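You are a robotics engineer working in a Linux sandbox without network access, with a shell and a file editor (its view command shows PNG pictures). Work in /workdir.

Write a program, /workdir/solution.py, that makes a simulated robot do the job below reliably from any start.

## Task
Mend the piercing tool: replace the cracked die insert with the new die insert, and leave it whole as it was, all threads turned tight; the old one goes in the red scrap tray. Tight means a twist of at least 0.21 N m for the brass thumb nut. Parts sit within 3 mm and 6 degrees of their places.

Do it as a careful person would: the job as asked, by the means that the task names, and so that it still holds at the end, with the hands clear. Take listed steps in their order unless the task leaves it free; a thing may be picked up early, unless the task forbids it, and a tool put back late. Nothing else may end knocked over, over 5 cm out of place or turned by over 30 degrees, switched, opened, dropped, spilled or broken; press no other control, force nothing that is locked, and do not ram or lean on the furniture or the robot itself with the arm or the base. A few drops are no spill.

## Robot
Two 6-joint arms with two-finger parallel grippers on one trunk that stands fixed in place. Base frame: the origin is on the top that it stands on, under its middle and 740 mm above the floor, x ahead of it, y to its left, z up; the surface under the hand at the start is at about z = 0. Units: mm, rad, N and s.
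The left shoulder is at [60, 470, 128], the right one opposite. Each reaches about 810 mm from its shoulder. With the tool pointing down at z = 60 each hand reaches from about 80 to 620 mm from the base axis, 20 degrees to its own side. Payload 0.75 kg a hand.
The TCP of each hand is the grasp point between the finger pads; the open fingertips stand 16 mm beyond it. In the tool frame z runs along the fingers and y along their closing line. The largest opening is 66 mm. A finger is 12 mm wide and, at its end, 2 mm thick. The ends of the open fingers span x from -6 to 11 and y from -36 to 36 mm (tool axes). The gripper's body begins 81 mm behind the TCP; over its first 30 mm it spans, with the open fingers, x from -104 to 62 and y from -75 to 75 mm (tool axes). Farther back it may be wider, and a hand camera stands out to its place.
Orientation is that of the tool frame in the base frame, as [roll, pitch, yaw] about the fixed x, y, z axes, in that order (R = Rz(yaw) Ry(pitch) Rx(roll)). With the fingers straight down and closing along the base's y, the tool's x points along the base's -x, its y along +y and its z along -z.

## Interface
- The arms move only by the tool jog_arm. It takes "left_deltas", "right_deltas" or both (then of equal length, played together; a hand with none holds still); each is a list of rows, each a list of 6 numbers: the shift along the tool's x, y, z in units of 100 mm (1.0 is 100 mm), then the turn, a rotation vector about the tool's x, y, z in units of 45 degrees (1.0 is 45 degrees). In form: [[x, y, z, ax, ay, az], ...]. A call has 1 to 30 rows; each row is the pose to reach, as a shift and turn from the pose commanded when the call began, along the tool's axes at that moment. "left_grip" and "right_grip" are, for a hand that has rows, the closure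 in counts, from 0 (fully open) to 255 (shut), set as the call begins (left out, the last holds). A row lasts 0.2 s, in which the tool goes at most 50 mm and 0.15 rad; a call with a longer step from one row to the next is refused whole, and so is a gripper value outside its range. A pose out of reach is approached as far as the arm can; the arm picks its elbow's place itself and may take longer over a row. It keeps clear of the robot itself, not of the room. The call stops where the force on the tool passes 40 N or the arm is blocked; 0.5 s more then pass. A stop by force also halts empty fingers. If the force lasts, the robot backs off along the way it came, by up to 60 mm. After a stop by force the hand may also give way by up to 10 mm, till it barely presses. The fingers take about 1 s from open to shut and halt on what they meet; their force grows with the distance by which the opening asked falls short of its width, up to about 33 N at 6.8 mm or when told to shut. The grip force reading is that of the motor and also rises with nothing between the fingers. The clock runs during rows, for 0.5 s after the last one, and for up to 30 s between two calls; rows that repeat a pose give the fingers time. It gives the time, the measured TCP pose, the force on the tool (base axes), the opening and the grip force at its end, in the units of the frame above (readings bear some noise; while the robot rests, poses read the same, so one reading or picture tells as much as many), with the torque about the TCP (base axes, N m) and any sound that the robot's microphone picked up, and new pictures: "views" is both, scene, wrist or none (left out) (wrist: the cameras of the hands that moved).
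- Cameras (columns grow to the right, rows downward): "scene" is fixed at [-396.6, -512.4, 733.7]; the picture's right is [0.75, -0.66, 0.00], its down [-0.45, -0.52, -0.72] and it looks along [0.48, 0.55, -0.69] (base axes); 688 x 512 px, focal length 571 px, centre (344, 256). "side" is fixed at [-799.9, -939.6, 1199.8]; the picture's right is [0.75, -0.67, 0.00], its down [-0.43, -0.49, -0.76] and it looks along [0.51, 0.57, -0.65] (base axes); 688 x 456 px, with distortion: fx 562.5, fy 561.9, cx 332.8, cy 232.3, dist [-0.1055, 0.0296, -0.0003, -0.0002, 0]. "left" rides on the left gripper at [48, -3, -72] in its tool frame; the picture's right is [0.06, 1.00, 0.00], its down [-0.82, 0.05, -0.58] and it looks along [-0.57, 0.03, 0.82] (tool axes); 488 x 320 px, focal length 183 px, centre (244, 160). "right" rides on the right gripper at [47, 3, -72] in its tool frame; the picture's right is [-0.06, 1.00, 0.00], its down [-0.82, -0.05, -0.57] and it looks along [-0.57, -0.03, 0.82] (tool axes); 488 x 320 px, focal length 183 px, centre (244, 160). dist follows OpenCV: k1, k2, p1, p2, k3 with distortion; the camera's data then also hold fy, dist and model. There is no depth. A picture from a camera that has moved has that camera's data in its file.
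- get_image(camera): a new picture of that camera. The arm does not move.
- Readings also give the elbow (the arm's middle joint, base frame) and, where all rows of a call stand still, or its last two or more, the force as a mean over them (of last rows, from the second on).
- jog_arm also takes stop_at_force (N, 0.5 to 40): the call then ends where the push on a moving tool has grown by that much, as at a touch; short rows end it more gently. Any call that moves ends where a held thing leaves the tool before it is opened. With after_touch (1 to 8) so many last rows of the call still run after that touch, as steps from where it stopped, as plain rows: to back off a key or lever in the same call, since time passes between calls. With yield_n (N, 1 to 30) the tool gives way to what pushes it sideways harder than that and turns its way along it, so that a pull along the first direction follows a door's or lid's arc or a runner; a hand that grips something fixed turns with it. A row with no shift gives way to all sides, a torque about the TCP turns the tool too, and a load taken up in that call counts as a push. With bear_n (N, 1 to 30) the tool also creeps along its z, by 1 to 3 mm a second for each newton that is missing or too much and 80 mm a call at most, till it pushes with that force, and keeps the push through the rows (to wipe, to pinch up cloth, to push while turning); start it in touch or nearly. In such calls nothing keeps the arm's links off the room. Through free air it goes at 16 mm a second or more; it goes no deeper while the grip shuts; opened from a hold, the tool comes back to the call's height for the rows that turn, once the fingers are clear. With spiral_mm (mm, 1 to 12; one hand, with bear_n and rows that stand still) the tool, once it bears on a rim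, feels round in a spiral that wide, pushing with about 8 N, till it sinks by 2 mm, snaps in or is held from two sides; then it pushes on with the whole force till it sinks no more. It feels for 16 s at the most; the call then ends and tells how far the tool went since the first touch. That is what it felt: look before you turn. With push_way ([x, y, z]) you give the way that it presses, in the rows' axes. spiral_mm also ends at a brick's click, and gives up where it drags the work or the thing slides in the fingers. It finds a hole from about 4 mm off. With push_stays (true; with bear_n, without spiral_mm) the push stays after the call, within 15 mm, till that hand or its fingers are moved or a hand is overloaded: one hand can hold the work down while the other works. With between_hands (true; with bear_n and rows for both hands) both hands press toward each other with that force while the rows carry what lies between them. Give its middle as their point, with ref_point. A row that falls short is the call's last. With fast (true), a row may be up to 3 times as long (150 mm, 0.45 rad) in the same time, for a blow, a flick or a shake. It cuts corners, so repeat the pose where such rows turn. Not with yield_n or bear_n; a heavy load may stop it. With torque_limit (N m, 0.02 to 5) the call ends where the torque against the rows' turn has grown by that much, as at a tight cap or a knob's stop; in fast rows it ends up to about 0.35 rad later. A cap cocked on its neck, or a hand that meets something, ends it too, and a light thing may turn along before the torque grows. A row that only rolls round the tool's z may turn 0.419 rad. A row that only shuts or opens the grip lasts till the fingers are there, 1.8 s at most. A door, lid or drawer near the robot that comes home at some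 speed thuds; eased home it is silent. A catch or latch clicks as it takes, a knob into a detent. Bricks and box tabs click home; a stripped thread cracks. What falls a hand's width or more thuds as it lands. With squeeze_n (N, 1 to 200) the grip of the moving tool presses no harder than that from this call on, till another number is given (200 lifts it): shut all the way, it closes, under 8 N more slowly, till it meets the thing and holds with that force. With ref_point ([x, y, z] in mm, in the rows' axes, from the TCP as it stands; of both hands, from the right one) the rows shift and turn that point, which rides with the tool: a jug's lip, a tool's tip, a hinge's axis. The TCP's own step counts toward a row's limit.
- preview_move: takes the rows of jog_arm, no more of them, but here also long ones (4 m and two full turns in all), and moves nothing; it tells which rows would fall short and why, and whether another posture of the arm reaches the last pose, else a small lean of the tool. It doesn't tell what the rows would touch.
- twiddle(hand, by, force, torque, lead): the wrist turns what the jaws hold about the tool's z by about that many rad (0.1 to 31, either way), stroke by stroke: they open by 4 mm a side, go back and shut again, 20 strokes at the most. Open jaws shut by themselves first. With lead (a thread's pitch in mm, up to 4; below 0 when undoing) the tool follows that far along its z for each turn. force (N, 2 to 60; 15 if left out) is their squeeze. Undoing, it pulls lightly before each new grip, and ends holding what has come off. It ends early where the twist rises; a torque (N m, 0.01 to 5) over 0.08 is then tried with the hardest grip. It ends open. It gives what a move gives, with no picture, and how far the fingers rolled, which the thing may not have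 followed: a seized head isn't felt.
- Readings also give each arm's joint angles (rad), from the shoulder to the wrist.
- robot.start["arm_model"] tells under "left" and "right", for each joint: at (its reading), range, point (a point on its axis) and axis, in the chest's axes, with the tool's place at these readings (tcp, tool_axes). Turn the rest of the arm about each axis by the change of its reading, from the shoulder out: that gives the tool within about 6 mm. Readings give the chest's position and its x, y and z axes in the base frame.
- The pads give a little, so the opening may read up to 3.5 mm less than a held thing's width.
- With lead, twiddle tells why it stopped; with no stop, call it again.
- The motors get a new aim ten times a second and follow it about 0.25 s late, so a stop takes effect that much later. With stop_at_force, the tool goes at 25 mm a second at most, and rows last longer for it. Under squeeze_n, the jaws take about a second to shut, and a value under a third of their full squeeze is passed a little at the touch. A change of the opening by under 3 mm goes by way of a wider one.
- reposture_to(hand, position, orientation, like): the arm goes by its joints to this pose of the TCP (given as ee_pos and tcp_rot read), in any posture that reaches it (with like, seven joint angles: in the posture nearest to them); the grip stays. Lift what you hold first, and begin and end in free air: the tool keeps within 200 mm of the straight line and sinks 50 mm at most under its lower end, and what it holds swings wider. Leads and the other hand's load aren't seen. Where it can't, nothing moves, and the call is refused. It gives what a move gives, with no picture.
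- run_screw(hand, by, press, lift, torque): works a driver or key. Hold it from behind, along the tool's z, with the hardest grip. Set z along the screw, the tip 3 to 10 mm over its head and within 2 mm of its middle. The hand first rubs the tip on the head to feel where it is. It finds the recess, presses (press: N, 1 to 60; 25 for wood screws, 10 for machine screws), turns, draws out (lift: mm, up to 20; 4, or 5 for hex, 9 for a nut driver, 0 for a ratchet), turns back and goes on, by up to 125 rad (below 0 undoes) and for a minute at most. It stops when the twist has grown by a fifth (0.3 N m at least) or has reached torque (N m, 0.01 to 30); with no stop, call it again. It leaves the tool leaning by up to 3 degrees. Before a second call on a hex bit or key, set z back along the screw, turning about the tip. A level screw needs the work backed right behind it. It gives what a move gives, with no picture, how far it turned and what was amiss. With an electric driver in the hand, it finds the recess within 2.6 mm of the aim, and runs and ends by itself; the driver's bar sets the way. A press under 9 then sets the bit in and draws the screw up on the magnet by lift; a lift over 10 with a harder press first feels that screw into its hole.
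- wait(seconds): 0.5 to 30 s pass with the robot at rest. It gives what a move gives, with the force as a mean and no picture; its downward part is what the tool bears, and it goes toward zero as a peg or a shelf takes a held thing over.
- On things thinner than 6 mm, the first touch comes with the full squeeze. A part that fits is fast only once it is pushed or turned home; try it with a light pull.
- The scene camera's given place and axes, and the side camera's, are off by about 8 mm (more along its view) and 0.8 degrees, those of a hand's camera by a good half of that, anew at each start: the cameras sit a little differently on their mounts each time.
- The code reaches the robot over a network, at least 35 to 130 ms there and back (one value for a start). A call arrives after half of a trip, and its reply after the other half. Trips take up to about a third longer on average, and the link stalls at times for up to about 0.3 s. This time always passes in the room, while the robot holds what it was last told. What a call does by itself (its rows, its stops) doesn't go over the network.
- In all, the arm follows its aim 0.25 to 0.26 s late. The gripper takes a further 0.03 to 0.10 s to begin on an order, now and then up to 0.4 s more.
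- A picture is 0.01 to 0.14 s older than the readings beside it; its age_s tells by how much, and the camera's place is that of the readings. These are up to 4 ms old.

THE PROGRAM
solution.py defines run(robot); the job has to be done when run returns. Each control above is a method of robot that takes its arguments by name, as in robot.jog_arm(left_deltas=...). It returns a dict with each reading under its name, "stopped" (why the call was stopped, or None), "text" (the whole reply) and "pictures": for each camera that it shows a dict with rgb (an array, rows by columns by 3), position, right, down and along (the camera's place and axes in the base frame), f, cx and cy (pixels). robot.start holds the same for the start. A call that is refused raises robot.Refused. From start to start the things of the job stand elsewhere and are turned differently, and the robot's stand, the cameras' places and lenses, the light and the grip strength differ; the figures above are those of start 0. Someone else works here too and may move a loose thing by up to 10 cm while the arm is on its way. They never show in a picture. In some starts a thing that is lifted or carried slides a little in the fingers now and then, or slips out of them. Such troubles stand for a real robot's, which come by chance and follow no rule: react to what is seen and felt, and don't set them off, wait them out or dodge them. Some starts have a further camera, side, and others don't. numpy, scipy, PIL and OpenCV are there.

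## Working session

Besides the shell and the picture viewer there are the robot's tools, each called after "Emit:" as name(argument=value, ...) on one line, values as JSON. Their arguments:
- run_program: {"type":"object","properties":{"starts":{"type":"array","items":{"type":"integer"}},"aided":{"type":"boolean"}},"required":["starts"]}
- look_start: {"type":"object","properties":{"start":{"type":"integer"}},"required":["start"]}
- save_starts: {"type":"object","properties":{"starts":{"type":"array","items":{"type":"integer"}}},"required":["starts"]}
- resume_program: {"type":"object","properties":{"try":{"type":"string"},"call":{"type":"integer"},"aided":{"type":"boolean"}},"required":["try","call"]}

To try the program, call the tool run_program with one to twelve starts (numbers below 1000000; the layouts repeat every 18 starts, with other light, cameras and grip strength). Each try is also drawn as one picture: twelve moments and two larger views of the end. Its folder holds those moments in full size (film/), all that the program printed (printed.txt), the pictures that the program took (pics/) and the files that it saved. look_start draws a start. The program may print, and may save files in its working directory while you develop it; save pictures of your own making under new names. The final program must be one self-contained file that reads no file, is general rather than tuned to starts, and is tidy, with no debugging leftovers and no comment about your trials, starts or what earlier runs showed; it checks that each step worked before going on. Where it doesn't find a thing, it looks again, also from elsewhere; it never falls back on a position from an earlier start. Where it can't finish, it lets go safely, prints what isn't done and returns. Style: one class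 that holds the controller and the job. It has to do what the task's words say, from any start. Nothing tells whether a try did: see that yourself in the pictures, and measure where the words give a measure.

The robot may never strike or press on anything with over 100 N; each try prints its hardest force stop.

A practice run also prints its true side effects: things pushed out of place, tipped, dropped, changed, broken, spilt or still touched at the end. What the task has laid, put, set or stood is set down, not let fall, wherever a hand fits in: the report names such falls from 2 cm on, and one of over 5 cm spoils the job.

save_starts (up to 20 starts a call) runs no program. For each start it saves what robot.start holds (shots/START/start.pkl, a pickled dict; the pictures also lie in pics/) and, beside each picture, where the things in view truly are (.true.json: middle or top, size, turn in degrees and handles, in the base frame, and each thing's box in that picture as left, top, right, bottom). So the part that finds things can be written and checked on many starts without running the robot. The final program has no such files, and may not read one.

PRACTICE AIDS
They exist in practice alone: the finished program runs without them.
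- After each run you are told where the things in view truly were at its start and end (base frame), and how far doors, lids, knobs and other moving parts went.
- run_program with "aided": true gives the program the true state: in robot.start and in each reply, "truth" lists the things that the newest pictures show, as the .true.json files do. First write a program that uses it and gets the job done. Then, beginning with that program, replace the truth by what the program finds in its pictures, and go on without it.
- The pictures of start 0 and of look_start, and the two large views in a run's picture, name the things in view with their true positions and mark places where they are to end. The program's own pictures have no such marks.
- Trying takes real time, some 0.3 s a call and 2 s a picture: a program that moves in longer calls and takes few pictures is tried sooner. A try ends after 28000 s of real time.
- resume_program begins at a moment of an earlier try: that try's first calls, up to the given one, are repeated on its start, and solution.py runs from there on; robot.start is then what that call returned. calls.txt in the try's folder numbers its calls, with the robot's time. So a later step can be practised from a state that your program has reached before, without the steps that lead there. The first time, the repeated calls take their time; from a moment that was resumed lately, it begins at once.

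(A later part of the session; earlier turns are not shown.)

```bash
cd /workdir; cat src/b_fit.py src/c_fingers.py src/e_parts.py src/f_search.py
```

```text
# ---------------------------------------------------------------- fitting shapes to pictures

def make_view(picture):
    rgb = np.ascontiguousarray(picture["rgb"], np.uint8)
    f, centre = picture["f"], np.array([picture["cx"], picture["cy"]]) - 0.5
    if picture.get("dist") is not None:
        ideal = np.array([[f, 0, centre[0]], [0, f, centre[1]], [0, 0, 1]])
        lens = ideal.copy()
        lens[1, 1] = picture.get("fy", f)
        maps = cv2.initUndistortRectifyMap(lens, np.array(picture["dist"], float), None, ideal,
                                           rgb.shape[1::-1], cv2.CV_32FC1)
        rgb = cv2.remap(rgb, *maps, cv2.INTER_CUBIC, borderMode=cv2.BORDER_REPLICATE)
    T = pose(picture["position"])
    axes = np.c_[picture["right"], picture["down"], picture["along"]]
    T[:3, :3] = Rotation.from_matrix(axes).as_matrix()
    image = cv2.GaussianBlur(rgb.astype(np.float32), (0, 0), 0.6)
    return Record(image=image, f=f, centre=centre, T=T, size=np.array(rgb.shape[1::-1]),
                  masked=np.zeros(rgb.shape[:2], bool))


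def project(view, points):
    return view.f * points[..., :2] / np.maximum(points[..., 2:], 1.0) + view.centre


def sample(image, uv):
    uv = uv.astype(np.float32)
    return cv2.remap(image, uv[..., 0], uv[..., 1], cv2.INTER_LINEAR, borderMode=cv2.BORDER_REPLICATE)


def in_sight(view, uv, border=3):
    inside = ((uv >= border) & (uv <= view.size - 1 - border)).all(-1)
    col, row = np.moveaxis(np.clip(np.round(uv), 0, view.size - 1).astype(int), -1, 0)
    return inside & ~view.masked[row, col]


def cover(view, points):
    """Leave the patch that these points (camera frame) span out of all fitting."""
    uv = np.clip(project(view, points[points[:, 2] > 0]), -5000, 5000)
    if len(uv):
        hull = cv2.convexHull(np.round(uv).astype(np.int32))
        cv2.fillConvexPoly(view.masked.view(np.uint8), hull, 1)
        cv2.polylines(view.masked.view(np.uint8), [hull], True, 1, 6)


def outline(view, shape, T, blockers=()):
    """The edge samples of a shape at T (camera frame) that the picture should show."""
    eye = inv(T)[:3, 3]
    edges = contour(shape, eye)
    points = apply(T, edges[:, :3])
    edges = edges[(points[:, 2] > 8) & in_sight(view, project(view, points))]
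    for other, at in blockers:
        edges = edges[~hidden(other.solids, inv(at)[:3, 3], apply(inv(at) @ T, edges[:, :3]), 1.0)]
    uv = project(view, apply(T, edges[:, :3]))
    along = project(view, apply(T, edges[:, :3] + edges[:, 3:6])) - uv
    normal = unit(along[:, ::-1] * (1, -1))
    weight = np.minimum(norm(along) * SPACING / 2, 1.0)
    sight = eye - edges[:, :3]
    crease = ((edges[:, 6:9] * sight).sum(1) > 0) & ((edges[:, 9:] * sight).sum(1) > 0)
    if len(uv):
        i, j = cKDTree(uv).query_pairs(2.8, output_type="ndarray").T
        twin = (np.abs((normal[i] * normal[j]).sum(1)) > 0.9) & (
            norm(np.cross(edges[j, :3] - edges[i, :3], edges[i, 3:6])) > 1.2)
        for a, b in ((i[twin], j[twin]), (j[twin], i[twin])):
            weight[np.unique(a[crease[a] | ~crease[b]])] *= 0.1
    return Record(points=edges[:, :3], uv=uv, normal=normal, weight=weight, crease=crease)


def find_edges(view, seen, reach):
    """Offset (pixels, along the normal) and strength of the likeliest edge near each sample."""
    steps = np.arange(-reach - 1, reach + 1.01, 0.5)
    spots = seen.uv[:, None] + steps[:, None] * seen.normal[:, None]
    along = (seen.normal[:, ::-1] * (1, -1))[:, None]
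    profile = sum(sample(view.image, spots + k * along) for k in (-0.8, 0, 0.8)) / 3
    slope = norm(profile[:, 2:] - profile[:, :-2])
    left, mid, right, steps = slope[:, :-2], slope[:, 1:-1], slope[:, 2:], steps[2:-2]
    merit = ((mid >= left) & (mid > right)) * np.sqrt(mid) * np.exp(-0.7 * (steps / reach) ** 2)
    pick = (np.arange(len(mid)), merit.argmax(1))
    bend = np.minimum(left[pick] - 2 * mid[pick] + right[pick], -1e-6)
    offset = steps[pick[1]] + 0.25 * np.clip((left[pick] - right[pick]) / bend, -1, 1)
    return offset, mid[pick] * (merit[pick] > 0)


def fit(view, shape, T, pivot, spread, blockers=(), begin=None, reaches=(5, 3, 2, 1.5)):
    """Refine the pose T of a shape in the camera frame on the picture's edges.

    The change is a shift and turn in the frame `pivot`, with standard deviations `spread`."""
    local = inv(pivot) @ T
    change = np.zeros(6) if begin is None else six(inv(pivot) @ begin @ inv(local))
    prior = np.diag(1 / np.asarray(spread, float) ** 2)
    result = Record(T=T, score=0.0, support=0.0, change=change, info=prior)
    for reach in reaches:
        seen = outline(view, shape, pivot @ pose(change[:3], change[3:]) @ local, blockers)
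        if len(seen.uv) < 12:
            return result
        offset, strength = find_edges(view, seen, reach)
        found = seen.uv + offset[:, None] * seen.normal
        trust = seen.weight * np.clip((strength - 2.5) / 12, 0, 1)
        points = apply(local, seen.points)
        for width in (1.3 * reach, reach, 0.7 * reach):
            turned = apply(pose(turn=change[3:]), points)
            at = apply(pivot, turned + change[:3])
            miss = ((found - project(view, at)) * seen.normal).sum(1)
            pull = np.c_[seen.normal, -(seen.normal * at[:, :2]).sum(1) / at[:, 2]]
            pull = (view.f * pull / at[:, 2:]) @ pivot[:3, :3]
            J = np.c_[pull, np.cross(turned, pull)]
            w = trust * np.clip(1 - (miss / width) ** 2, 0, 1) ** 2 / (0.4 * reach) ** 2
            info = J.T @ (w[:, None] * J)
            change = change + np.linalg.solve(info + prior, J.T @ (w * miss) - prior @ change)
    good = np.clip((strength - 3) / 4, 0, 1) * np.clip(2.5 - np.abs(miss) / np.hypot(0.35, 0.25 * view.f / at[:, 2]), 0, 1)
    share = seen.weight * np.where(seen.crease, 0.4, 1.0)
    return Record(T=pivot @ pose(change[:3], change[3:]) @ local, score=share @ good / share.sum(),
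                  support=seen.weight @ good, change=change, info=info)


def slide_search(view, shape, T, reach, rolls=(0,), blockers=(), count=3):
    """Poses near T, by turns of the camera alone, whose outline lies best on the picture's edges."""
    seen = outline(view, shape, T, blockers)
    if len(seen.uv) < 12:
        return []
    every = slice(None, None, 1 + len(seen.uv) // 250)
    weight = (seen.weight * np.where(seen.crease, 0.4, 1.0))[every]
    soft = cv2.GaussianBlur(view.image, (0, 0), 0.8)
    gx, gy = (cv2.Sobel(soft, cv2.CV_32F, *d, scale=0.125) for d in ((1, 0), (0, 1)))
    maps = []
    for angle in np.arange(8) * np.pi / 8:
        across = norm(np.float32(np.cos(angle)) * gx + np.float32(np.sin(angle)) * gy)
        maps.append(across / (across + 10))
    maps = [np.maximum(maps[k] - maps[k - 4], 0) * ~view.masked for k in range(8)]
    maps = [np.pad(cv2.GaussianBlur(m, (0, 0), 1.2), reach) for m in maps]
    rays = apply(T, seen.points[every])
    middle = unit(weight @ unit(rays))
    slant = np.arctan2(seen.normal[every, 1], seen.normal[every, 0])
    span = 2 * reach + 1
    peaks = []
    for roll in rolls:
        spin = pose(turn=roll * middle)
        uv = np.clip(np.round(project(view, apply(spin, rays))), 0, view.size - 1).astype(int)
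        total = np.zeros((span, span), np.float32)
        for (col, row), k, w in zip(uv, np.round((slant + roll) * 8 / np.pi).astype(int) % 8, weight):
            total += np.float32(w) * maps[k][row:row + span, col:col + span]
        for row, col in np.argwhere(total == cv2.dilate(total, np.ones((7, 7), np.uint8)))[:400]:
            peaks.append((total[row, col], np.array([col, row]) - reach, spin))
    chosen, poses = [], []
    for _, shift, spin in sorted(peaks, key=lambda peak: -peak[0]):
        if len(poses) < count and all(norm(shift - other) > 4 for other in chosen):
            aim = unit(np.r_[project(view, middle * 100) + shift - view.centre, view.f])
            chosen.append(shift)
            poses.append(pose(turn=np.cross(middle, aim)) @ spin @ T)
    return poses


def register(view, shape, T, pivot, spread, blockers=(), reach=0):
    """Like fit, looking farther and farther round T (at last by `reach` pixels) till the shape matches well."""
    fits = []
    for reaches in ((2, 2, 1.5), (4, 3, 2, 1.5), (9, 6, 4, 3, 2, 1.5)):
        if all(found.score < 0.92 for found in fits):
            fits.append(fit(view, shape, T, pivot, spread, blockers, None, reaches))
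    if reach and all(found.score < 0.75 for found in fits):
        fits += [fit(view, shape, T, pivot, spread, blockers, begin, (8, 6, 4, 3, 2, 1.5))
                 for begin in slide_search(view, shape, T, reach, np.arange(-2, 3) * reach / 700, blockers)]
    return max(fits, key=lambda found: found.score)


# ---------------------------------------------------------------- the fingers as the hand camera sees them

FINGER_EDGES = np.array([
    [[10.88, 0.07, 16.19], [2.16, -0.04, 16.04]],
    [[-1.00, -0.09, 16.88], [-25.66, 6.72, -51.11]],
    [[8.45, 2.08, 15.69], [18.36, 23.30, -33.14]],
    [[12.33, 6.51, -45.03], [19.94, 7.41, -53.15]],
    [[19.59, 7.87, -55.11], [6.37, 7.74, -55.18]],
    [[-16.62, 24.56, -48.03], [-12.30, 23.08, -37.08]]])
FINGER_HULLS = [
    np.array([[10.5, 0.5, 16], [0, 0.5, 16], [9, 2, 16], [-36, 10.5, -82], [21, 29, -46], [0, 45, -70]]),
    np.array([[23, 6, -40], [26.5, 8, -46], [24, 24, -41], [20, 40, -50], [-10, 20, -80], [0, 45, -70]])]


def on_finger(points, side, opening):
    return points * (1, side, 1) + (0, side * opening / 2, 0)


def finger_shape(opening):
    edges = [line(*on_finger(edge, side, opening), spacing=1.0) for edge in FINGER_EDGES for side in (-1, 1)]
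    return Record(edges=np.vstack(edges), solids=[], barrels=[])


def mask_fingers(view, mount, opening):
    for hull in FINGER_HULLS:
        for side in (-1, 1):
            cover(view, apply(inv(mount), on_finger(hull, side, opening)))


# ---------------------------------------------------------------- the things (origin under the middle)

PITCH = 1.25
THREAD = 7.0
STUDS = (-55.0, 55.0)
DOWELS = (-18.0, 18.0)
HEXAGON = 12.65 * np.c_[np.cos(np.arange(0.5, 6) * np.pi / 3), np.sin(np.arange(0.5, 6) * np.pi / 3)]
STUD = join(cylinder(11.05, 25, 47), cylinder(4.05, 47, 70.6), cylinder(3, 70.6, 73.2))
BASE = join(box(160, 89.5, 0, 23.5), hole(5.4, 25), *[placed(STUD, flat(x, 0)) for x in STUDS],
            *[box(22.4, 24.4, 0, 6, x) for x in (-91.2, 91.2)], *[hole(4.35, 9.4, x) for x in (-92.5, 92.5)])
INSERT = join(box(56, 36, 0, 18), hole(4.9, 18), *[hole(3, 18, x) for x in DOWELS])
PLATE = join(box(140, 36, 0, 12), hole(5.1, 12), *[hole(4.35, 12, x) for x in STUDS])
NUT = join(cylinder(9, 0, 5.7), cylinder(14.6, 5.7, 15.1), hole(4.2, 16))
PUNCH = join(cylinder(4.5, 0, 15), cylinder(10.3, 15, 31.4), prism(HEXAGON, 31.4, 47.4))
HOLDER = join(box(50, 50, 0, 19.6), hole(6, 19.6))
TRAY = prism([(x * 64 + 11 * np.cos(a), y * 44 + 11 * np.sin(a))
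              for k, (x, y) in enumerate([(1, 1), (-1, 1), (-1, -1), (1, -1)])
              for a in (k + np.array([0, 0.5, 1])) * np.pi / 2], 1, 29.5)
TRAY.solids = [np.r_[TRAY.solids[0], [cut]]
               for cut in ((1, 0, 0, -72), (-1, 0, 0, -72), (0, 1, 0, -52), (0, -1, 0, -52), (0, 0, 1, 4))]

# The leaflet leans on its stand and shows eight blue drawings (place on the sheet, height, darkness).
LEAFLET = placed(prism([(-96, 0), (96, 0), (37, 265)], -210, 210), flat(0, 0, 0, np.pi / 2) @ pose(turn=(np.pi / 2, 0, 0)))
DRAWINGS = [(-143, 202, 40, 1.1), (-43, 187, 42, 0.45), (53, 177, 76, 0.45), (157, 195, 66, 0.5),
            (-150, 49, 52, 0.45), (-50, 51, 54, 0.45), (52, 70, 52, 1.1), (155, 67, 44, 1.1)]
SHEET = np.mgrid[-200:201:10, 10:241:10, 0:1].reshape(3, -1).T
INK = sum(darkness * np.exp(-norm((SHEET[:, :2] - (x, y)) @ [[1, 0.25], [0, 1]] / (44, height / 2)) ** 4)
          for x, y, height, darkness in DRAWINGS)
INK_SPOTS = apply(pose((0, -96, 2), (1.107, 0, 0)), SHEET)

# Lower and upper bounds of warmth, greenness and brightness.
BLUE = ((-3, -0.4, -2.2), (-0.3, 0.4, 0.1))
PALE_BLUE = ((-3, -0.25, -2.2), (-0.14, 0.2, 0.1))
RED = ((0.5, -2, -2), (4, -0.2, 0.1))
BRASS = ((0.3, 0.02, -2), (4, 1.5, 0.5))
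BROWN = ((0.1, -0.4, -2.2), (1.2, 0.1, -0.2))
SLATE = ((-0.3, -0.2, -1.8), (0.12, 0.05, -0.2))
DARK = ((-0.3, -0.2, -3), (0.2, 0.15, -0.45))
BLACK = ((-0.15, -0.2, -4), (0.3, 0.2, -0.85))
STEEL = ((-0.25, -0.12, -0.85), (0.12, 0.12, 0.6))
PAPER = ((-0.15, -0.15, -0.8), (0.25, 0.15, 0.5))


def make_thing(name, shape, colour, folds, tilts=(), **handling):
    """Tilts (degrees about x and y) are the ways it may lie after a fall, other than upright."""
    return Record(name=name, shape=shape, colour=colour, symmetry=2 * np.pi / folds, height=shape.edges[:, 2].max(),
                  stances=[grounded(shape, np.r_[tilt, 0] * DEG) for tilt in ((0, 0), *tilts)],
                  T=None, sure=False, seated=False, fallen=False, host=None, tried=[], **handling)


def make_parts():
    """Each part with its seat in the tool, the pins that guide it there over its lead, and how it is gripped."""
    toppled, propped = [(0, 90), (0, 180)], [(0, 15), (0, 30)]
    punch = make_thing("punch", PUNCH, RED, 6, toppled, seat=flat(0, 0, 44), lead=15, pins=(0,), fits=(0,),
                       grip=45.5, grasps=range(30, 360, 60), weight=1.0)
    nuts = [make_thing(which + " thumb nut", NUT, BRASS, 360, toppled + [(0, 40)], seat=flat(x, 0, 59), lead=7,
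                       pins=(0,), fits=range(0, 360, 30), grip=18.5, grasps=range(0, 360, 30), weight=0.6,
                       rise=0.0, engaged=THREAD + 1.4)
            for which, x in zip(("first", "second"), STUDS)]
    plate = make_thing("stripper plate", PLATE, SLATE, 2, propped, seat=flat(0, 0, 47), lead=26, pins=STUDS, fits=(0,),
                       grip=18, grasps=(0, 180), weight=4.6)
    old, new = (make_thing(which + " die insert", INSERT, colour, 2, propped + [(90, 0)], seat=flat(0, 0, 25), lead=9,
                           pins=DOWELS, fits=(0, 180), grip=20, grasps=(0, 180), weight=2.7)
                for which, colour in (("cracked", BROWN), ("new", STEEL)))
    return punch, nuts, plate, old, new


# ---------------------------------------------------------------- finding things on the table

def shades(view):
    """Warmth, greenness and brightness of each pixel, as logarithms and against the table's white."""
    logs = np.log(view.image + 6)
    light = logs.mean(2)
    logs -= np.median(logs[~view.masked & (light >= np.median(light[~view.masked]))], 0)
    return logs @ np.float32([[1, -0.5, 1 / 3], [0, 1, 1 / 3], [-1, -0.5, 1 / 3]])


def from_above(view, image, grid, z):
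    points = apply(inv(view.T), np.dstack([*grid, np.full(grid[0].shape, z)]))
    uv = project(view, points)
    return sample(image, uv), in_sight(view, uv) & (points[..., 2] > 8)


def edge_field(image, valid):
    """Edge strength and doubled direction as a complex number, so that clutter cancels out."""
    slope = cv2.Sobel(image, cv2.CV_32F, 1, 0, scale=0.125) + 1j * cv2.Sobel(image, cv2.CV_32F, 0, 1, scale=0.125)
    field = (slope ** 2).sum(2) * cv2.erode(valid.astype(np.uint8), None)
    field = field / (np.abs(field) + 60)
    return cv2.GaussianBlur(field.real, (0, 0), 0.8), cv2.GaussianBlur(field.imag, (0, 0), 0.8)


def peaks_of(field, floor, count):
    peaks = np.argwhere((field == cv2.dilate(field, np.ones((9, 9), np.uint8))) & (field > floor))
    return peaks[np.argsort(-field[tuple(peaks.T)])[:count]]


def colour_share(view, thing, T):
    """The share of the thing's picture, at T in the camera frame, that has its colour."""
    mask = np.zeros(view.masked.shape, np.uint8)
    uv = np.clip(project(view, apply(T, thing.shape.edges[::3, :3])), -2000, 2000)
    cv2.fillConvexPoly(mask, cv2.convexHull(np.round(uv).astype(np.int32)), 1)
    inside = (cv2.erode(mask, None) > 0) & ~view.masked
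    return (cv2.inRange(shades(view), *thing.colour)[inside] > 0).sum() / (inside.sum() + 1)


def leeway(thing, tilt):
    """How far a thing may be turned from where it is thought to be."""
    return *[0.15 if thing.fallen else tilt] * 2, min(0.15, thing.symmetry / 8)


def search(view, thing, stance, centre, radius, blockers=(), count=6):
    """Places within the radius where the thing may lie in the given stance."""
    shape = placed(thing.shape, stance)
    size, distance = norm(shape.edges[:, :2]).max(), norm(view.T[:3, 3] - (*centre, 0))
    cell = max(size / 30, radius / 250, 0.7 * distance / view.f)
    pad = int(size / cell) + 2
    steps = np.arange(-int(radius / cell) - pad, int(radius / cell) + pad + 1) * cell
    grid, span = np.meshgrid(centre[0] + steps, centre[1] + steps), len(steps) - 2 * pad
    image = cv2.GaussianBlur(view.image, (0, 0), 0.4 * cell * view.f / distance)
    layer = functools.cache(lambda z: edge_field(*from_above(view, image, grid, z)))
    best, best_yaw = np.zeros((span, span), np.float32), np.zeros((span, span))
    for yaw in np.arange(0, thing.symmetry if abs(stance[2, 0]) < 0.1 else 2 * np.pi, 2.5 * cell / size):
        seen = contour(shape, apply(inv(flat(*centre, 0, yaw)), view.T[:3, 3]))
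        seen = seen[np.abs(seen[:, 5]) < 0.9][::1 + len(seen) // 160]
        spots = (apply(flat(0, 0, 0, yaw), seen[:, :3])[:, :2] / cell).round().astype(int) + pad
        total = np.zeros_like(best)
        for (col, row), z, slant in zip(spots, seen[:, 2].round(), 2 * (np.arctan2(seen[:, 4], seen[:, 3]) + yaw)):
            for field, weight in zip(layer(z), (np.cos(slant), np.sin(slant))):
                total -= np.float32(weight / len(seen)) * field[row:row + span, col:col + span]
        best_yaw[total > best] = yaw
        best = np.maximum(best, total)
    tint, valid = from_above(view, cv2.inRange(shades(view), *thing.colour), grid, np.median(shape.edges[:, 2]))
    tint = cv2.blur(np.float32(tint > 0) * valid, (pad, pad)) / (cv2.blur(np.float32(valid), (pad, pad)) + 0.01)
    best *= np.minimum(tint / 0.3, 1)[pad:-pad, pad:-pad]
    for row, col in peaks_of(best, 0.03, count):
        T = inv(view.T) @ flat(grid[0][0, col + pad], grid[1][row + pad, 0], 0, best_yaw[row, col]) @ stance
        found = fit(view, thing.shape, T, T, (8, 8, 0.012 * norm(T[:3, 3]), *leeway(thing, 0.012)), blockers)
        found.merit = found.score * min(colour_share(view, thing, found.T) / 0.35, 1)
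        found.T = view.T @ found.T
        yield found


def search_leaflet(view, cell=12, radius=720):
    """The pose in which the leaflet's drawings best match the picture, and how well they do."""
    tones = shades(view)
    blue = cv2.GaussianBlur(np.float32(cv2.inRange(tones, *PALE_BLUE) > 0), (0, 0), 1.5)
    black = cv2.dilate(np.float32(cv2.inRange(tones, *BLACK) > 0), np.ones((5, 5), np.uint8))
    traits = np.dstack([cv2.GaussianBlur(-tones[..., 2], (0, 0), 1.5), blue, black])

    def match(place):
        T = inv(view.T) @ flat(*place[:2], 0, place[2] / 150)
        points = apply(T, INK_SPOTS)
        uv = project(view, points)
        found = sample(traits, uv[None])[0]
        seen = in_sight(view, uv) & (points[:, 2] > 30) & ((found[:, 2] < 0.5) | (INK > 0.6))
        if seen.mean() < 0.2 or (inv(T)[:3, 3] - INK_SPOTS[0]) @ (0, -2, 1) < 50:
            return 0.0
        by_shade, by_colour, _ = unit((found[seen] - found[seen].mean(0)).T) @ unit(INK[seen] - INK[seen].mean())
        return by_shade * np.clip(by_colour / 0.4, 0, 1) * seen.mean() ** 0.2

    weights = (INK > 0.35) / (INK > 0.35).sum() - (INK < 0.02) / (INK < 0.02).sum()
    spots, weights = INK_SPOTS[weights != 0][::5], weights[weights != 0][::5]
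    pad, span = 240 // cell, 2 * radius // cell + 1
    steps = (np.arange(span + 2 * pad) - pad) * cell - radius
    layers = {z: np.multiply(*from_above(view, blue, np.meshgrid(steps, steps), z)) for z in set(spots[:, 2])}
    places = [(0, 0, 0)]
    for yaw in np.arange(0, 360, 6) * DEG:
        cells = (apply(flat(0, 0, 0, yaw), spots)[:, :2] / cell).round().astype(int) + pad
        total = sum(np.float32(weight) * layers[z][row:row + span, col:col + span]
                    for (col, row), z, weight in zip(cells, spots[:, 2], weights))
        places += [(steps[col + pad], steps[row + pad], 150 * yaw) for row, col in peaks_of(total, 0.02, 12)]
    best = min((minimize(lambda place: -match(place), begin, method="Nelder-Mead",
                         options=dict(initial_simplex=begin + 10 * np.eye(4, 3), xatol=0.5, fatol=0.01))
                for begin in sorted(places, key=match)[-6:]), key=lambda result: result.fun)
    return Record(merit=-best.fun, T=flat(*best.x[:2], 0, best.x[2] / 150))
```

```bash
cd /workdir; cat src/g_control.py src/h_plan.py
```

```text
# ---------------------------------------------------------------- controller and job

FINGERS_DOWN = pose(turn=(np.pi, 0, 0))
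PAD = np.array([4.0, 0.0, 9.0])
WIDE_OPEN = 66.0
# A part picked up at a righting lean can be set down a quarter turn nearer to upright.
RIGHTING_LEANS = (40, -50, 130, -140)
LEANS = RIGHTING_LEANS + tuple(side + lean for side in (0, 90, -90, 180) for lean in (0, -15, 15, -30, 30))
DEAD_BAND = np.array([1.8, 1.2, 1.1, 2.2, 2.6, 2.6]) / 1000
LEAST_TURN = np.array([0.5, 1.8, 0.8, 1.0, 0.8, 2.0]) / 1000
JOINT_GIVE = np.array([0, 4.0, 2.0, 0, 0, 0]) / 1e6
ARM_WEIGHT = 10.5
ARM_FRICTION = 9.2
POSE_SPREAD = np.r_[[0.025, 0.012, 0.012, 0.05, 0.025, 0.08], [0.4] * 3, [0.004] * 3, [7.0, 7.0, 2.0]]
DRIFT_SPREAD = np.r_[[0.5] * 3, [0.003] * 3]
MOUNT_SPREAD = [3, 3, 6, 0.005, 0.005, 0.005]
CAMERA_SPREAD = [6, 6, 10, 0.012, 0.012, 0.012]
ELBOW_ROOM = 20.0
PLAY = 14.0
NUT_OPENING = 42.0
TIGHT = 0.4


def hand_at(x, y, z, yaw):
    """Fingers down, the tool's x (the camera's side) toward the yaw."""
    return flat(x, y, z, yaw) @ FINGERS_DOWN


def width_in(part, in_hand):
    """A part's width along the fingers' closing line."""
    return np.ptp(apply(in_hand, part.shape.edges[:, :3])[:, 1])


def grasp_on(part, T, turn, lean):
    """The hand's pose on a part that lies at T, turned and leant by so many degrees, the fingertips off the ground."""
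    hand = T @ hand_at(0, 0, part.grip, turn * DEG) @ pose(PAD, (0, lean * DEG, 0)) @ pose(-PAD)
    spare = apply(hand, FINGER_EDGES[0])[:, 2].min() - apply(T, part.shape.edges[:, :3])[:, 2].min()
    return inv(T) @ raised(hand, max(1.5 - spare, 0))


class Mender:
    """Does the job. InterruptedError means that a step has to be tried again, RuntimeError that it can't be done."""

    def __init__(self, robot):
        self.robot = robot
        self.arms = [self.make_arm(name) for name in ("left", "right")]
        self.note(robot.start)
        self.cameras = [name for name in robot.start["pictures"] if name not in ("left", "right")]
        self.tool = make_thing("piercing tool", BASE, BLUE, 2)
        self.holder = make_thing("punch holder", HOLDER, DARK, 4)
        self.tray = make_thing("scrap tray", TRAY, RED, 2)
        self.leaflet = make_thing("leaflet", LEAFLET, PAPER, 1, merit=0.65, wanted=True)
        self.punch, self.nuts, self.plate, self.old, self.new = make_parts()
        self.parts = [self.punch, *self.nuts, self.plate, self.old, self.new]
        self.things = [self.tool, self.holder, self.tray, self.leaflet, *self.parts]
        for part in self.parts[:-1]:
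            part.host = self.tool
            self.set_seated(part, True)

    def make_arm(self, name):
        chain = make_chain(self.robot.start, name)
        spread = np.r_[POSE_SPREAD, DRIFT_SPREAD]
        mount = inv(self.reading(self.robot.start, name)) @ make_view(self.robot.start["pictures"][name]).T
        return Record(name=name, chain=chain, shoulder=chain.points[1], read=chain.tcp, slack=np.zeros(6),
                      errors=np.zeros(len(spread)), doubt=np.diag(spread ** 2), nominal=mount, mount=mount,
                      mounts=[], load=None, located=False, resting=False)

    # ------------------------------------------------------------ where the hands and the things are

    @staticmethod
    def reading(reply, name):
        turn = Rotation.from_euler("xyz", reply[name + "_tcp_rot"])
        return pose(reply[name + "_ee_pos"], turn.as_rotvec())

    def note(self, reply):
        for arm in self.arms:
            read = self.reading(reply, arm.name)
            travel = norm(difference(read, arm.read) * (1, 1, 1, 60, 60, 60))
            keep = np.r_[np.ones(len(POSE_SPREAD)), np.full(6, np.exp(-travel / 80))]
            arm.errors = arm.errors * keep
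            arm.doubt = arm.doubt * np.outer(keep, keep) + np.diag(
                (1 - keep ** 2) * np.r_[POSE_SPREAD, DRIFT_SPREAD] ** 2)
            angles = np.array(reply[arm.name + "_joint angles"])[JOINTS]
            exact = solve_joints(arm.chain, read, angles)
            arm.read, arm.q = read, angles if exact is None else exact
            arm.opening = reply[arm.name + "_opening"]
            arm.twist = -read[:3, 2] @ reply[arm.name + "_moment"]
        return reply

    def error_map(self, arm, q):
        """How joint offsets, the camera's mount, the stand and drift put the hand off its reading."""
        T, J, _ = forward(arm.chain, q)
        return np.c_[J, np.kron(np.eye(2), T[:3, :3]), np.eye(6)[:, :3], np.eye(6)]

    def tcp(self, arm):
        """Where the hand truly is."""
        return nudged(arm.read, self.error_map(arm, arm.q) @ arm.errors)

    def place_of(self, thing):
        for arm in self.arms:
            if arm.load is thing:
                return self.tcp(arm) @ thing.in_hand
        return self.tool.T @ thing.seat if thing.seated else thing.T

    def set_seated(self, part, seated):
        part.seated = seated
        self.tool.shape = join(BASE, *[placed(one.shape, one.seat) for one in self.parts if one.seated])
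        self.tool.height = self.tool.shape.edges[:, 2].max()

    def others(self, *left_out):
        """The things with a known place of their own."""
        return [thing for thing in self.things
                if thing.T is not None and not thing.seated and all(thing is not one for one in left_out)]

    # ------------------------------------------------------------ moving

    def wrist_turn(self, arm, T):
        home = arm.shoulder - T[:3, 3]
        return wrap(yaw_of(T) - np.arctan2(home[1], home[0]))

    def path(self, arm, corners, step):
        """Poses along straight lines, turning the way that keeps the wrist within its range."""
        poses = corners[:1]
        for start, goal in zip(corners, corners[1:]):
            turn = wrap(yaw_of(goal) - yaw_of(start))
            turn += 2 * np.pi * round((self.wrist_turn(arm, goal) - self.wrist_turn(arm, start) - turn) / (2 * np.pi))
            lean = six(inv(start) @ flat(0, 0, 0, -turn) @ goal)[3:]
            change = np.r_[goal[:3, 3] - start[:3, 3], 0, 0, turn]
            n = int(np.ceil(1.25 * max(norm(change[:3]) / step, np.hypot(turn, norm(lean)) / 0.11, 0.1)))
            shares = np.arange(1, n + 1) / n
            poses += [nudged(start @ pose(turn=lean * share), change * share)
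                      for share in shares * (1 + 3 * shares - 2 * shares ** 2) / 2]
        return poses

    def give(self, arm, q):
        """The angles by which the joints sag under the arm and its load, and within which friction holds them."""
        lever, load = -forward(arm.chain, q)[1][2] * JOINT_GIVE, arm.load.weight if arm.load else 0
        return Record(sag=lever * (ARM_WEIGHT + load), band=DEAD_BAND + np.abs(lever) * (ARM_FRICTION + 0.3 * load))

    def commanded(self, arm):
        return forward(arm.chain, arm.q + arm.slack - self.give(arm, arm.q).sag)[0]

    def take_load(self, arm, part):
        before = self.give(arm, arm.q).sag
        if arm.load:
            arm.load.T = self.place_of(arm.load)
        arm.load = part
        arm.slack = arm.slack + self.give(arm, arm.q).sag - before

    def joints_for(self, arm, goal, q):
        """The joint readings at which the true hand is at the goal, or as near as the arm's length lets it."""
        aim = nudged(goal, -self.error_map(arm, q) @ arm.errors)
        wrist = apply(aim @ inv(arm.chain.tcp), arm.chain.points[4]) - arm.shoulder
        length = norm(np.diff(arm.chain.points[[1, 2, 4]], axis=0)).sum()
        angles = solve_joints(arm.chain, shifted(aim, unit(wrist) * min(length - 2 - norm(wrist), 0)), q)
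        if angles is None:
            raise InterruptedError("the %s arm can't take a pose" % arm.name)
        return angles

    def follow(self, arm, path, opening=None, touching=False):
        """Lead the true hand along the poses, feeding each joint's friction forward and easing off at the end."""
        q, led, turned_at, way = arm.q, arm.q, arm.q, np.zeros(6)
        give = self.give(arm, q)
        slack, aims = np.clip(arm.slack, -give.band, give.band), [q + arm.slack - give.sag]
        for goal in path:
            q = self.joints_for(arm, goal, q)
            give = self.give(arm, q)
            turns = (np.abs(q - led) > LEAST_TURN) & (np.sign(q - led) != way)
            turned_at, way = np.where(turns, led, turned_at), np.where(turns, np.sign(q - led), way)
            slack = np.where(way != 0, way * give.band, slack)
            led = np.where((q - led) * way > 0, q, led)
            aims.extend(np.linspace(aims[-1], led + slack - give.sag, 2 + turns[1])[1:])
        eased = slack * ((1, 0, 0, 1, 0, 1) if touching else 1)
        aims = aims[1:] + [aims[-1]] * 3 + [aims[-1] - eased]
        while aims:
            back, count = inv(self.commanded(arm)), len(aims) if len(aims) <= 30 else 22
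            reply = self.jog(arm, [six(back @ forward(arm.chain, aim)[0]) for aim in aims[:count]], opening)
            aims = aims[count:]
            if reply["stopped"]:
                raise InterruptedError("the %s arm was stopped: %s" % (arm.name, reply["stopped"]))
        if not touching:
            trust = np.interp((arm.q - turned_at) * way, (0, 0.003, 0.02, 0.1), (0, 0.4, 0.5, 0.7))
            ahead = np.clip(arm.slack + eased, -1.2 * give.band - 0.002, 1.2 * give.band + 0.002)
            arm.slack = trust * slack + (1 - trust) * ahead - eased

    def jog(self, arm, rows, opening=None, **options):
        """Play rows (mm, rad), keep track of how far the command lies ahead of the joints, and watch the load."""
        commanded = self.commanded(arm) @ pose(rows[-1][:3], rows[-1][3:])
        options[arm.name + "_deltas"] = (np.array(rows) / ROW_UNITS).tolist()
        if opening is not None:
            options[arm.name + "_grip"] = int(round(255 * (1 - min(opening / WIDE_OPEN, 1))))
        reply = self.note(self.robot.jog_arm(**options))
        aim = solve_joints(arm.chain, commanded, arm.q)
        reset = reply["stopped"] or aim is None or "out of reach" in reply["text"]
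        arm.slack = np.zeros(6) if reset else aim - arm.q + self.give(arm, arm.q).sag
        arm.resting = False
        part = arm.load
        if part and arm.opening < 12:
            self.take_load(arm, None)
            part.sure, part.fallen = False, True
            raise InterruptedError("the %s slipped out of the fingers" % part.name)
        return reply

    def move(self, arm, *goals, step=8.0, **options):
        self.follow(arm, self.path(arm, [self.tcp(arm), *goals], step)[1:], **options)

    def settle(self, arm, goal):
        for within in (0.9, 0.9, 1.3, 1.8):
            if norm(difference(goal, self.tcp(arm)) * (1, 1, 0.6, 25, 25, 25)) > within:
                self.move(arm, goal, step=4)

    def relax(self, arm):
        """Stop pressing: bring the command back to where the hand is."""
        self.jog(arm, [six(inv(self.commanded(arm)) @ forward(arm.chain, arm.q)[0])] * 2)

    def grip(self, arm, opening):
        self.jog(arm, np.zeros((3, 6)), opening)

    def roll(self, arm, angle, sink=0.0, step=0.41, **options):
        count = int(np.ceil(abs(angle) / step)) or 1
        return self.jog(arm, np.outer(np.arange(1, count + 1) / count, (0, 0, sink, 0, 0, angle)), **options)

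    def push(self, arm, goal, way, within, wiggles=(1.4,)):
        """Go up (way 1) or down (-1) to a goal that may lie beyond a touch; where the hand sticks, wiggle it lightly.

        Returns by how much it falls short."""
        self.move(arm, goal, step=2, touching=True)
        for radius in wiggles:
            short = way * (goal - self.tcp(arm))[2, 3]
            if short > within:
                eased = raised(goal, way * min(3.2 - short, 0) * (way < 0))
                self.follow(arm, [shifted(eased, radius * side) for side in ROUND] + [goal], touching=True)
        return way * (goal - self.tcp(arm))[2, 3]

    # ------------------------------------------------------------ keeping clear

    def balls(self, opening, part=None, in_hand=None):
        points = apply(in_hand, part.shape.edges[::7, :3]) if part else np.zeros((0, 3))
        return np.r_[hand_balls(opening), np.c_[points, np.zeros(len(points))]]

    def present_balls(self, arm):
        return self.balls(arm.opening, arm.load, arm.load.in_hand) if arm.load else self.balls(WIDE_OPEN)

    def room(self, arm, poses, balls, left_out=()):
        """The arm's posture at each pose, its gap to all things and how far its elbow sticks out behind the stand."""
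        body = posture(arm.chain, np.array(poses), balls)
        unseen = [thing.height for thing in self.things if thing.T is None and not thing.seated
                  and (thing is not self.leaflet or thing.wanted)]
        ground = max(unseen) if unseen else np.where(body.radii > 20, 0, -np.inf)
        obstacles = [(thing.shape, thing.T) for thing in self.others(arm.load, *left_out)]
        obstacles += [(join(*MAST), np.eye(4)), (FOOT_BERTH, flat(*arm.shoulder[:2]))]
        gaps = [clearance(shape, T, body.centres, body.radii) for shape, T in obstacles]
        body.gap = np.min(gaps + [body.centres[..., 2] - body.radii - ground], (0, 2))
        body.behind = np.maximum(np.abs(body.elbow[:, 1]) - abs(arm.shoulder[1]) - ELBOW_ROOM, 0)
        return body

    def comfort(self, arm, poses, balls, left_out=(), lifts=(0,)):
        """How well the arm can be at each pose and the given heights above it; below zero it can't."""
        body = self.room(arm, [raised(T, lift) for lift in lifts for T in poses], balls, left_out)
        merit = 100 + body.gap - 0.4 * body.behind - 0.1 * np.maximum(60 - body.spare, 0) - body.turn
        return np.where((body.gap > -2) & (body.spare > 4), merit, -1).reshape(len(lifts), -1).min(0)

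    def travel(self, arm, goal):
        """Go to the goal by the shortest of many ways that keeps clear of everything."""
        start, balls = self.tcp(arm), self.present_balls(arm)
        across = unit(np.cross(UP, goal[:3, 3] - start[:3, 3]))
        ways = [[]]
        for z in (65, 85, 105, 125, 150, 180, 220, 270, 315):
            a, b = raised(start, z - start[2, 3]), raised(goal, z - goal[2, 3])
            between = self.path(arm, [a, b], 40)
            ways += [[a], [b], [a, b]]
            for middle in (shifted(between[len(between) // 2], side * across) for side in (-140, -60, 60, 140)):
                ways += [[middle], [a, middle], [middle, b], [a, middle, b]]
        ways.sort(key=lambda way: norm(np.diff(np.array([start, *way, goal])[:, :3, 3], axis=0)).sum())
        best = Record(fault=np.inf)
        for way in ways:
            poses = np.array(self.path(arm, [start, *way, goal], 16))
            body = self.room(arm, poses, balls)
            wanted = np.min([body.gap[end] + 0.15 * norm(poses[:, :3, 3] - poses[end, :3, 3]) for end in (0, -1)], 0)
            fault = ((np.minimum(wanted, MARGIN) - body.gap).max() + body.behind.max() - body.behind[[0, -1]].max()
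                     + 5 * max(min(2, body.spare[0]) - body.spare.min(), 0))
            if fault < best.fault - 1:
                best = Record(fault=fault, way=way, body=body)
            if fault < 3:
                break
        if best.body.gap.min() < min(0, *best.body.gap[[0, -1]]) - 3:
            raise InterruptedError("the %s arm has no clear way" % arm.name)
        self.move(arm, *best.way, goal, step=12 if best.body.behind.max() > 5 else 30,
                  opening=None if arm.load else WIDE_OPEN)

    def rest(self, arm):
        """Take an arm out of the other's way."""
        if not arm.resting:
            bearings = -np.sign(arm.shoulder[1]) * np.array([12, 25]) * DEG
            poses = [flat(*arm.shoulder[:2], 0, bearing) @ hand_at(reach, 0, z, np.pi)
                     for z in (190, 315) for reach in (310, 260) for bearing in bearings]
            self.travel(arm, poses[np.argmax(self.comfort(arm, poses, self.present_balls(arm)).round())])
            arm.resting = True

    def use(self, arm):
        for other in self.arms:
            if other is not arm:
                self.rest(other)
        if self.tool.sure and not arm.located and not self.visit(self.tool, [arm]):
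            raise InterruptedError("the %s hand's camera doesn't find the tool" % arm.name)
```

```bash
cd /workdir; cat src/i_see.py
```

```text
    # ------------------------------------------------------------ seeing

    def mask_robot(self, view, arms):
        shapes = MAST + [placed(shape, flat(*arm.shoulder[:2])) for shape in ARM_FOOT for arm in self.arms]
        for shape in shapes:
            cover(view, apply(inv(view.T), shape.edges[::4, :3]))
        for arm in arms:
            body = posture(arm.chain, self.tcp(arm)[None], hand_balls(arm.opening))
            for centre, radius in zip(apply(inv(view.T), body.centres[0]), body.radii):
                cover(view, centre + radius * ROUND)

    def fixed_view(self, picture):
        """A picture of a fixed camera, whose aim is corrected on the robot's mast."""
        view = make_view(picture)
        found = register(view, join(*MAST), inv(view.T), np.eye(4), CAMERA_SPREAD, reach=25)
        if found.score > 0.65 and found.support > 60:
            view.T = inv(found.T)
        self.mask_robot(view, self.arms)
        view.field = ((200, 0), 500)
        return view

    def fixed_views(self):
        for name in self.cameras:
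            yield self.fixed_view(self.robot.get_image(camera=name)["pictures"][name])

    def hand_view(self, arm, picture):
        """A picture of a hand's camera; the first ones tell from the open fingers how it sits on the hand."""
        view = make_view(picture)
        if len(arm.mounts) < 5 and arm.opening > 60:
            found = fit(view, finger_shape(arm.opening), inv(arm.nominal), np.eye(4), MOUNT_SPREAD,
                        reaches=(24, 16, 10, 6, 4, 2, 1.5))
            if found.score > 0.75:
                arm.mounts.append(six(inv(found.T @ arm.nominal)))
                arm.mount = arm.nominal @ pose(*np.median(arm.mounts, 0).reshape(2, 3))
        view.T = self.tcp(arm) @ arm.mount
        view.field = (view.T[:2, 3] + 0.5 * view.T[2, 3] * view.T[:2, 2], 1.3 * view.T[2, 3])
        mask_fingers(view, arm.mount, arm.opening)
        self.mask_robot(view, [other for other in self.arms if other is not arm])
        return view

    def blockers(self, view, thing):
        return [(other.shape, inv(view.T) @ self.place_of(other)) for other in self.others(thing) if other.sure]

    def look(self, arm):
        """Take a picture with a hand's camera; where it shows the tool, it tells the hand's true pose."""
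        view = self.hand_view(arm, self.robot.get_image(camera=arm.name)["pictures"][arm.name])
        view.located = False
        if self.tool.T is not None:
            hand, H = self.tcp(arm), self.error_map(arm, arm.q)
            spread = 2.5 * np.sqrt(np.diag(H @ arm.doubt @ H.T)) + 2 * DRIFT_SPREAD
            found = register(view, self.tool.shape, inv(view.T) @ self.tool.T, inv(view.T) @ pose(hand[:3, 3]),
                             spread, self.blockers(view, self.tool), 20 if arm.located else 45)
            view.found = found
            if found.score > 0.6 and found.support > 90:
                noise = np.linalg.inv(min(found.support / 300, 1) ** 2 * 0.3 * found.info + np.diag(0.01 / spread ** 2))
                gain = arm.doubt @ H.T @ np.linalg.inv(H @ arm.doubt @ H.T + noise + np.diag(DRIFT_SPREAD ** 2) / 10)
                view.miss = difference(self.tool.T @ inv(arm.mount @ found.T), hand)
                arm.errors = arm.errors + gain @ view.miss
                arm.doubt = arm.doubt - gain @ H @ arm.doubt
                view.T = self.tcp(arm) @ arm.mount
                view.located = arm.located = True
        return view

    def measure(self, view, thing):
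        """Correct a thing's place from a near picture. Returns whether it shows the thing about there."""
        T = inv(view.T) @ thing.T
        spread = (10, 10, 8 if thing.fallen else 3, *leeway(thing, 0.004))
        found = register(view, thing.shape, T, T, spread, self.blockers(view, thing), 30)
        view.measured = found
        if found.score < 0.6 or found.support < 25:
            return False
        thing.T = squared(view.T @ found.T, 8 * DEG)
        return True

    def inspect(self, arm):
        """Look how the load sits in the fingers, and whether it has slid in them."""
        view, part, back = self.look(arm), arm.load, inv(arm.mount)
        steady, slid = (register(view, part.shape, back @ part.in_hand, back @ pose(PAD), spread)
                        for spread in ((1.5, 0.5, 0.6, 0.004, 0.006, 0.01), (4, 0.7, 4, 0.004, 0.12, 0.01)))
        found = slid if slid.score > steady.score + 0.04 else steady
        view.held = found
        if found.score > 0.5:
            part.in_hand = arm.mount @ found.T
        return view

    def spot_leaflet(self, view, weight=1.0):
        found = search_leaflet(view)
        if found.merit * weight > self.leaflet.merit:
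            self.leaflet.merit, self.leaflet.T = found.merit * weight, found.T

    def sightings(self, view, thing):
        """The places in a view where the thing seems to stand on the table and no other is known to."""
        for found in search(view, thing, np.eye(4), *view.field, self.blockers(view, thing)):
            T = inv(view.T) @ upright(raised(found.T, -found.T[2, 3]))
            T = view.T @ fit(view, thing.shape, T, T, (20, 20, 0.1, 0.001, 0.001, 0.1), begin=inv(view.T) @ found.T).T
            middle = apply(T, [(0, 0, thing.height / 2)])
            taken = any(clearance(other.shape, other.T, middle) < 5 for other in self.others(thing))
            if found.merit > 0.5 and found.support > 10 and not taken:
                yield Record(merit=found.merit, T=upright(T))

    def traces(self, view, part, near):
        """The places in a view where a fallen part seems to lie: any way up, on the table or on something near by."""
        for stance, z in itertools.product(part.stances, (0, 22, 44, 66)):
            field = (near[:2, 3], 110) if z else view.field
            for found in search(view, part, raised(stance, z), *field, self.blockers(view, part), 3):
                points = apply(found.T, part.shape.edges[:, :3])
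                gaps = np.min([points[:, 2]] + [clearance(one.shape, one.T, points) for one in self.others(part)], 0)
                least, low, high = np.percentile(gaps, (0, 25, 75))
                if found.merit > 0.5 and found.support > 10 and least < 6 and low > -5 and high > 4:
                    yield found

    def recognise(self, view, part):
        """Tell from a near picture how a fallen part lies. Returns whether it shows the part."""
        clear = [found for found in self.traces(view, part, part.T) if found.merit > 0.65 and found.support > 30]
        if clear:
            part.T = squared(max(clear, key=lambda found: found.merit * found.support ** 0.3).T, 8 * DEG)
        return bool(clear)

    def free_arms(self):
        return [arm for arm in self.arms if arm.load] or self.arms

    def visit(self, thing, arms):
        """Look at a thing from near by, from two sides if need be. Returns whether it is there."""
        seen_from, top = None, apply(thing.T, thing.shape.edges[:, :3])[:, 2].max()
        check = self.recognise if thing.fallen else self.measure
        for _ in range(2):
            offers = []
            for arm in arms:
                poses = np.array([hand_at(thing.T[0, 3] + x, thing.T[1, 3] + y, top + z, yaw * DEG)
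                                  for x in range(-80, 81, 40) for y in range(-80, 81, 40) for z in (50, 85)
                                  for yaw in range(0, 360, 45)])
                sight = unit(np.array([apply(inv(T @ arm.mount), thing.T[:3, 3]) for T in poses]))
                merit = self.comfort(arm, poses, self.present_balls(arm) + (0, 0, 0, 10))
                merit += (merit > 0) * (0.05 * poses[:, 2, 3] - 40 * norm(sight - (0, -0.26, 0.966)))
                if seen_from is not None:
                    merit += (merit > 0) * 10 * norm(poses[:, :3, 0] - seen_from[:3, 0])
                offers.append((merit.max(), poses[merit.argmax()], arm))
            merit, seen_from, arm = max(offers, key=lambda offer: offer[0])
            if merit < 0:
                return False
            if thing is not self.tool or not thing.sure:
                self.use(arm)
            self.travel(arm, seen_from)
            view = self.look(arm)
            if view.located if thing is self.tool else check(view, thing):
                return True
        return False

    def roam(self, near=None):
        """Pictures from all over the table, those near a given place first."""
        stops = [(arm, flat(*arm.shoulder[:2], 0, -np.sign(arm.shoulder[1]) * bearing * DEG) @ hand_at(reach, 0, 0, np.pi))
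                 for arm in self.free_arms() for bearing in (25, 55, 85, 110) for reach in (270, 430)]
        if near is not None:
            stops.sort(key=lambda stop: norm((stop[1] - near)[:2, 3]))
        for arm, T in stops:
            poses = [raised(T, z) @ flat(0, 0, 0, turn) for z in (190, 140, 315) for turn in (0, -1.2, 1.2)]
            balls = self.present_balls(arm)
            body = self.room(arm, poses, balls)
            clear = (body.gap > 0.8 * MARGIN) & (body.behind == 0) & (body.spare > 4)
            if clear.any():
                self.use(arm)
                self.travel(arm, poses[clear.argmax()])
                yield self.look(arm)

    def locate(self, thing, views=None):
        """Find a thing: first in the fixed cameras' pictures, then from the hands; make sure of it from near by."""
        last, tried, thing.T = thing.T, [], None
        for group in itertools.chain([views or list(self.fixed_views())], ([view] for view in self.roam(last))):
            found = [one for view in group
                     for one in (self.traces(view, thing, last) if thing.fallen else self.sightings(view, thing))]
            for one in sorted(found, key=lambda one: -one.merit)[:4]:
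                if all(norm((one.T - T)[:2, 3]) > 10 for T in tried):
                    tried.append(one.T)
                    thing.T = one.T
                    thing.sure = self.visit(thing, self.free_arms())
                    if thing.sure:
                        return
                    thing.T = None
        raise RuntimeError("the %s is nowhere to be seen" % thing.name)

    def survey(self):
        pictures = self.robot.start["pictures"]
        views = [self.fixed_view(pictures[name]) for name in self.cameras]
        for view in views:
            self.spot_leaflet(view, 1.02)
        for arm in self.arms:
            self.spot_leaflet(self.hand_view(arm, pictures[arm.name]), 0.93)
        for arm in self.arms:
            self.rest(arm)
        for view in self.fixed_views():
            views.append(view)
            self.spot_leaflet(view, 1.02)
        self.leaflet.wanted = False
        for thing in (self.tool, self.tray, self.holder, self.new):
            self.locate(thing, views)
        for part in self.parts:
            part.sure = True
```

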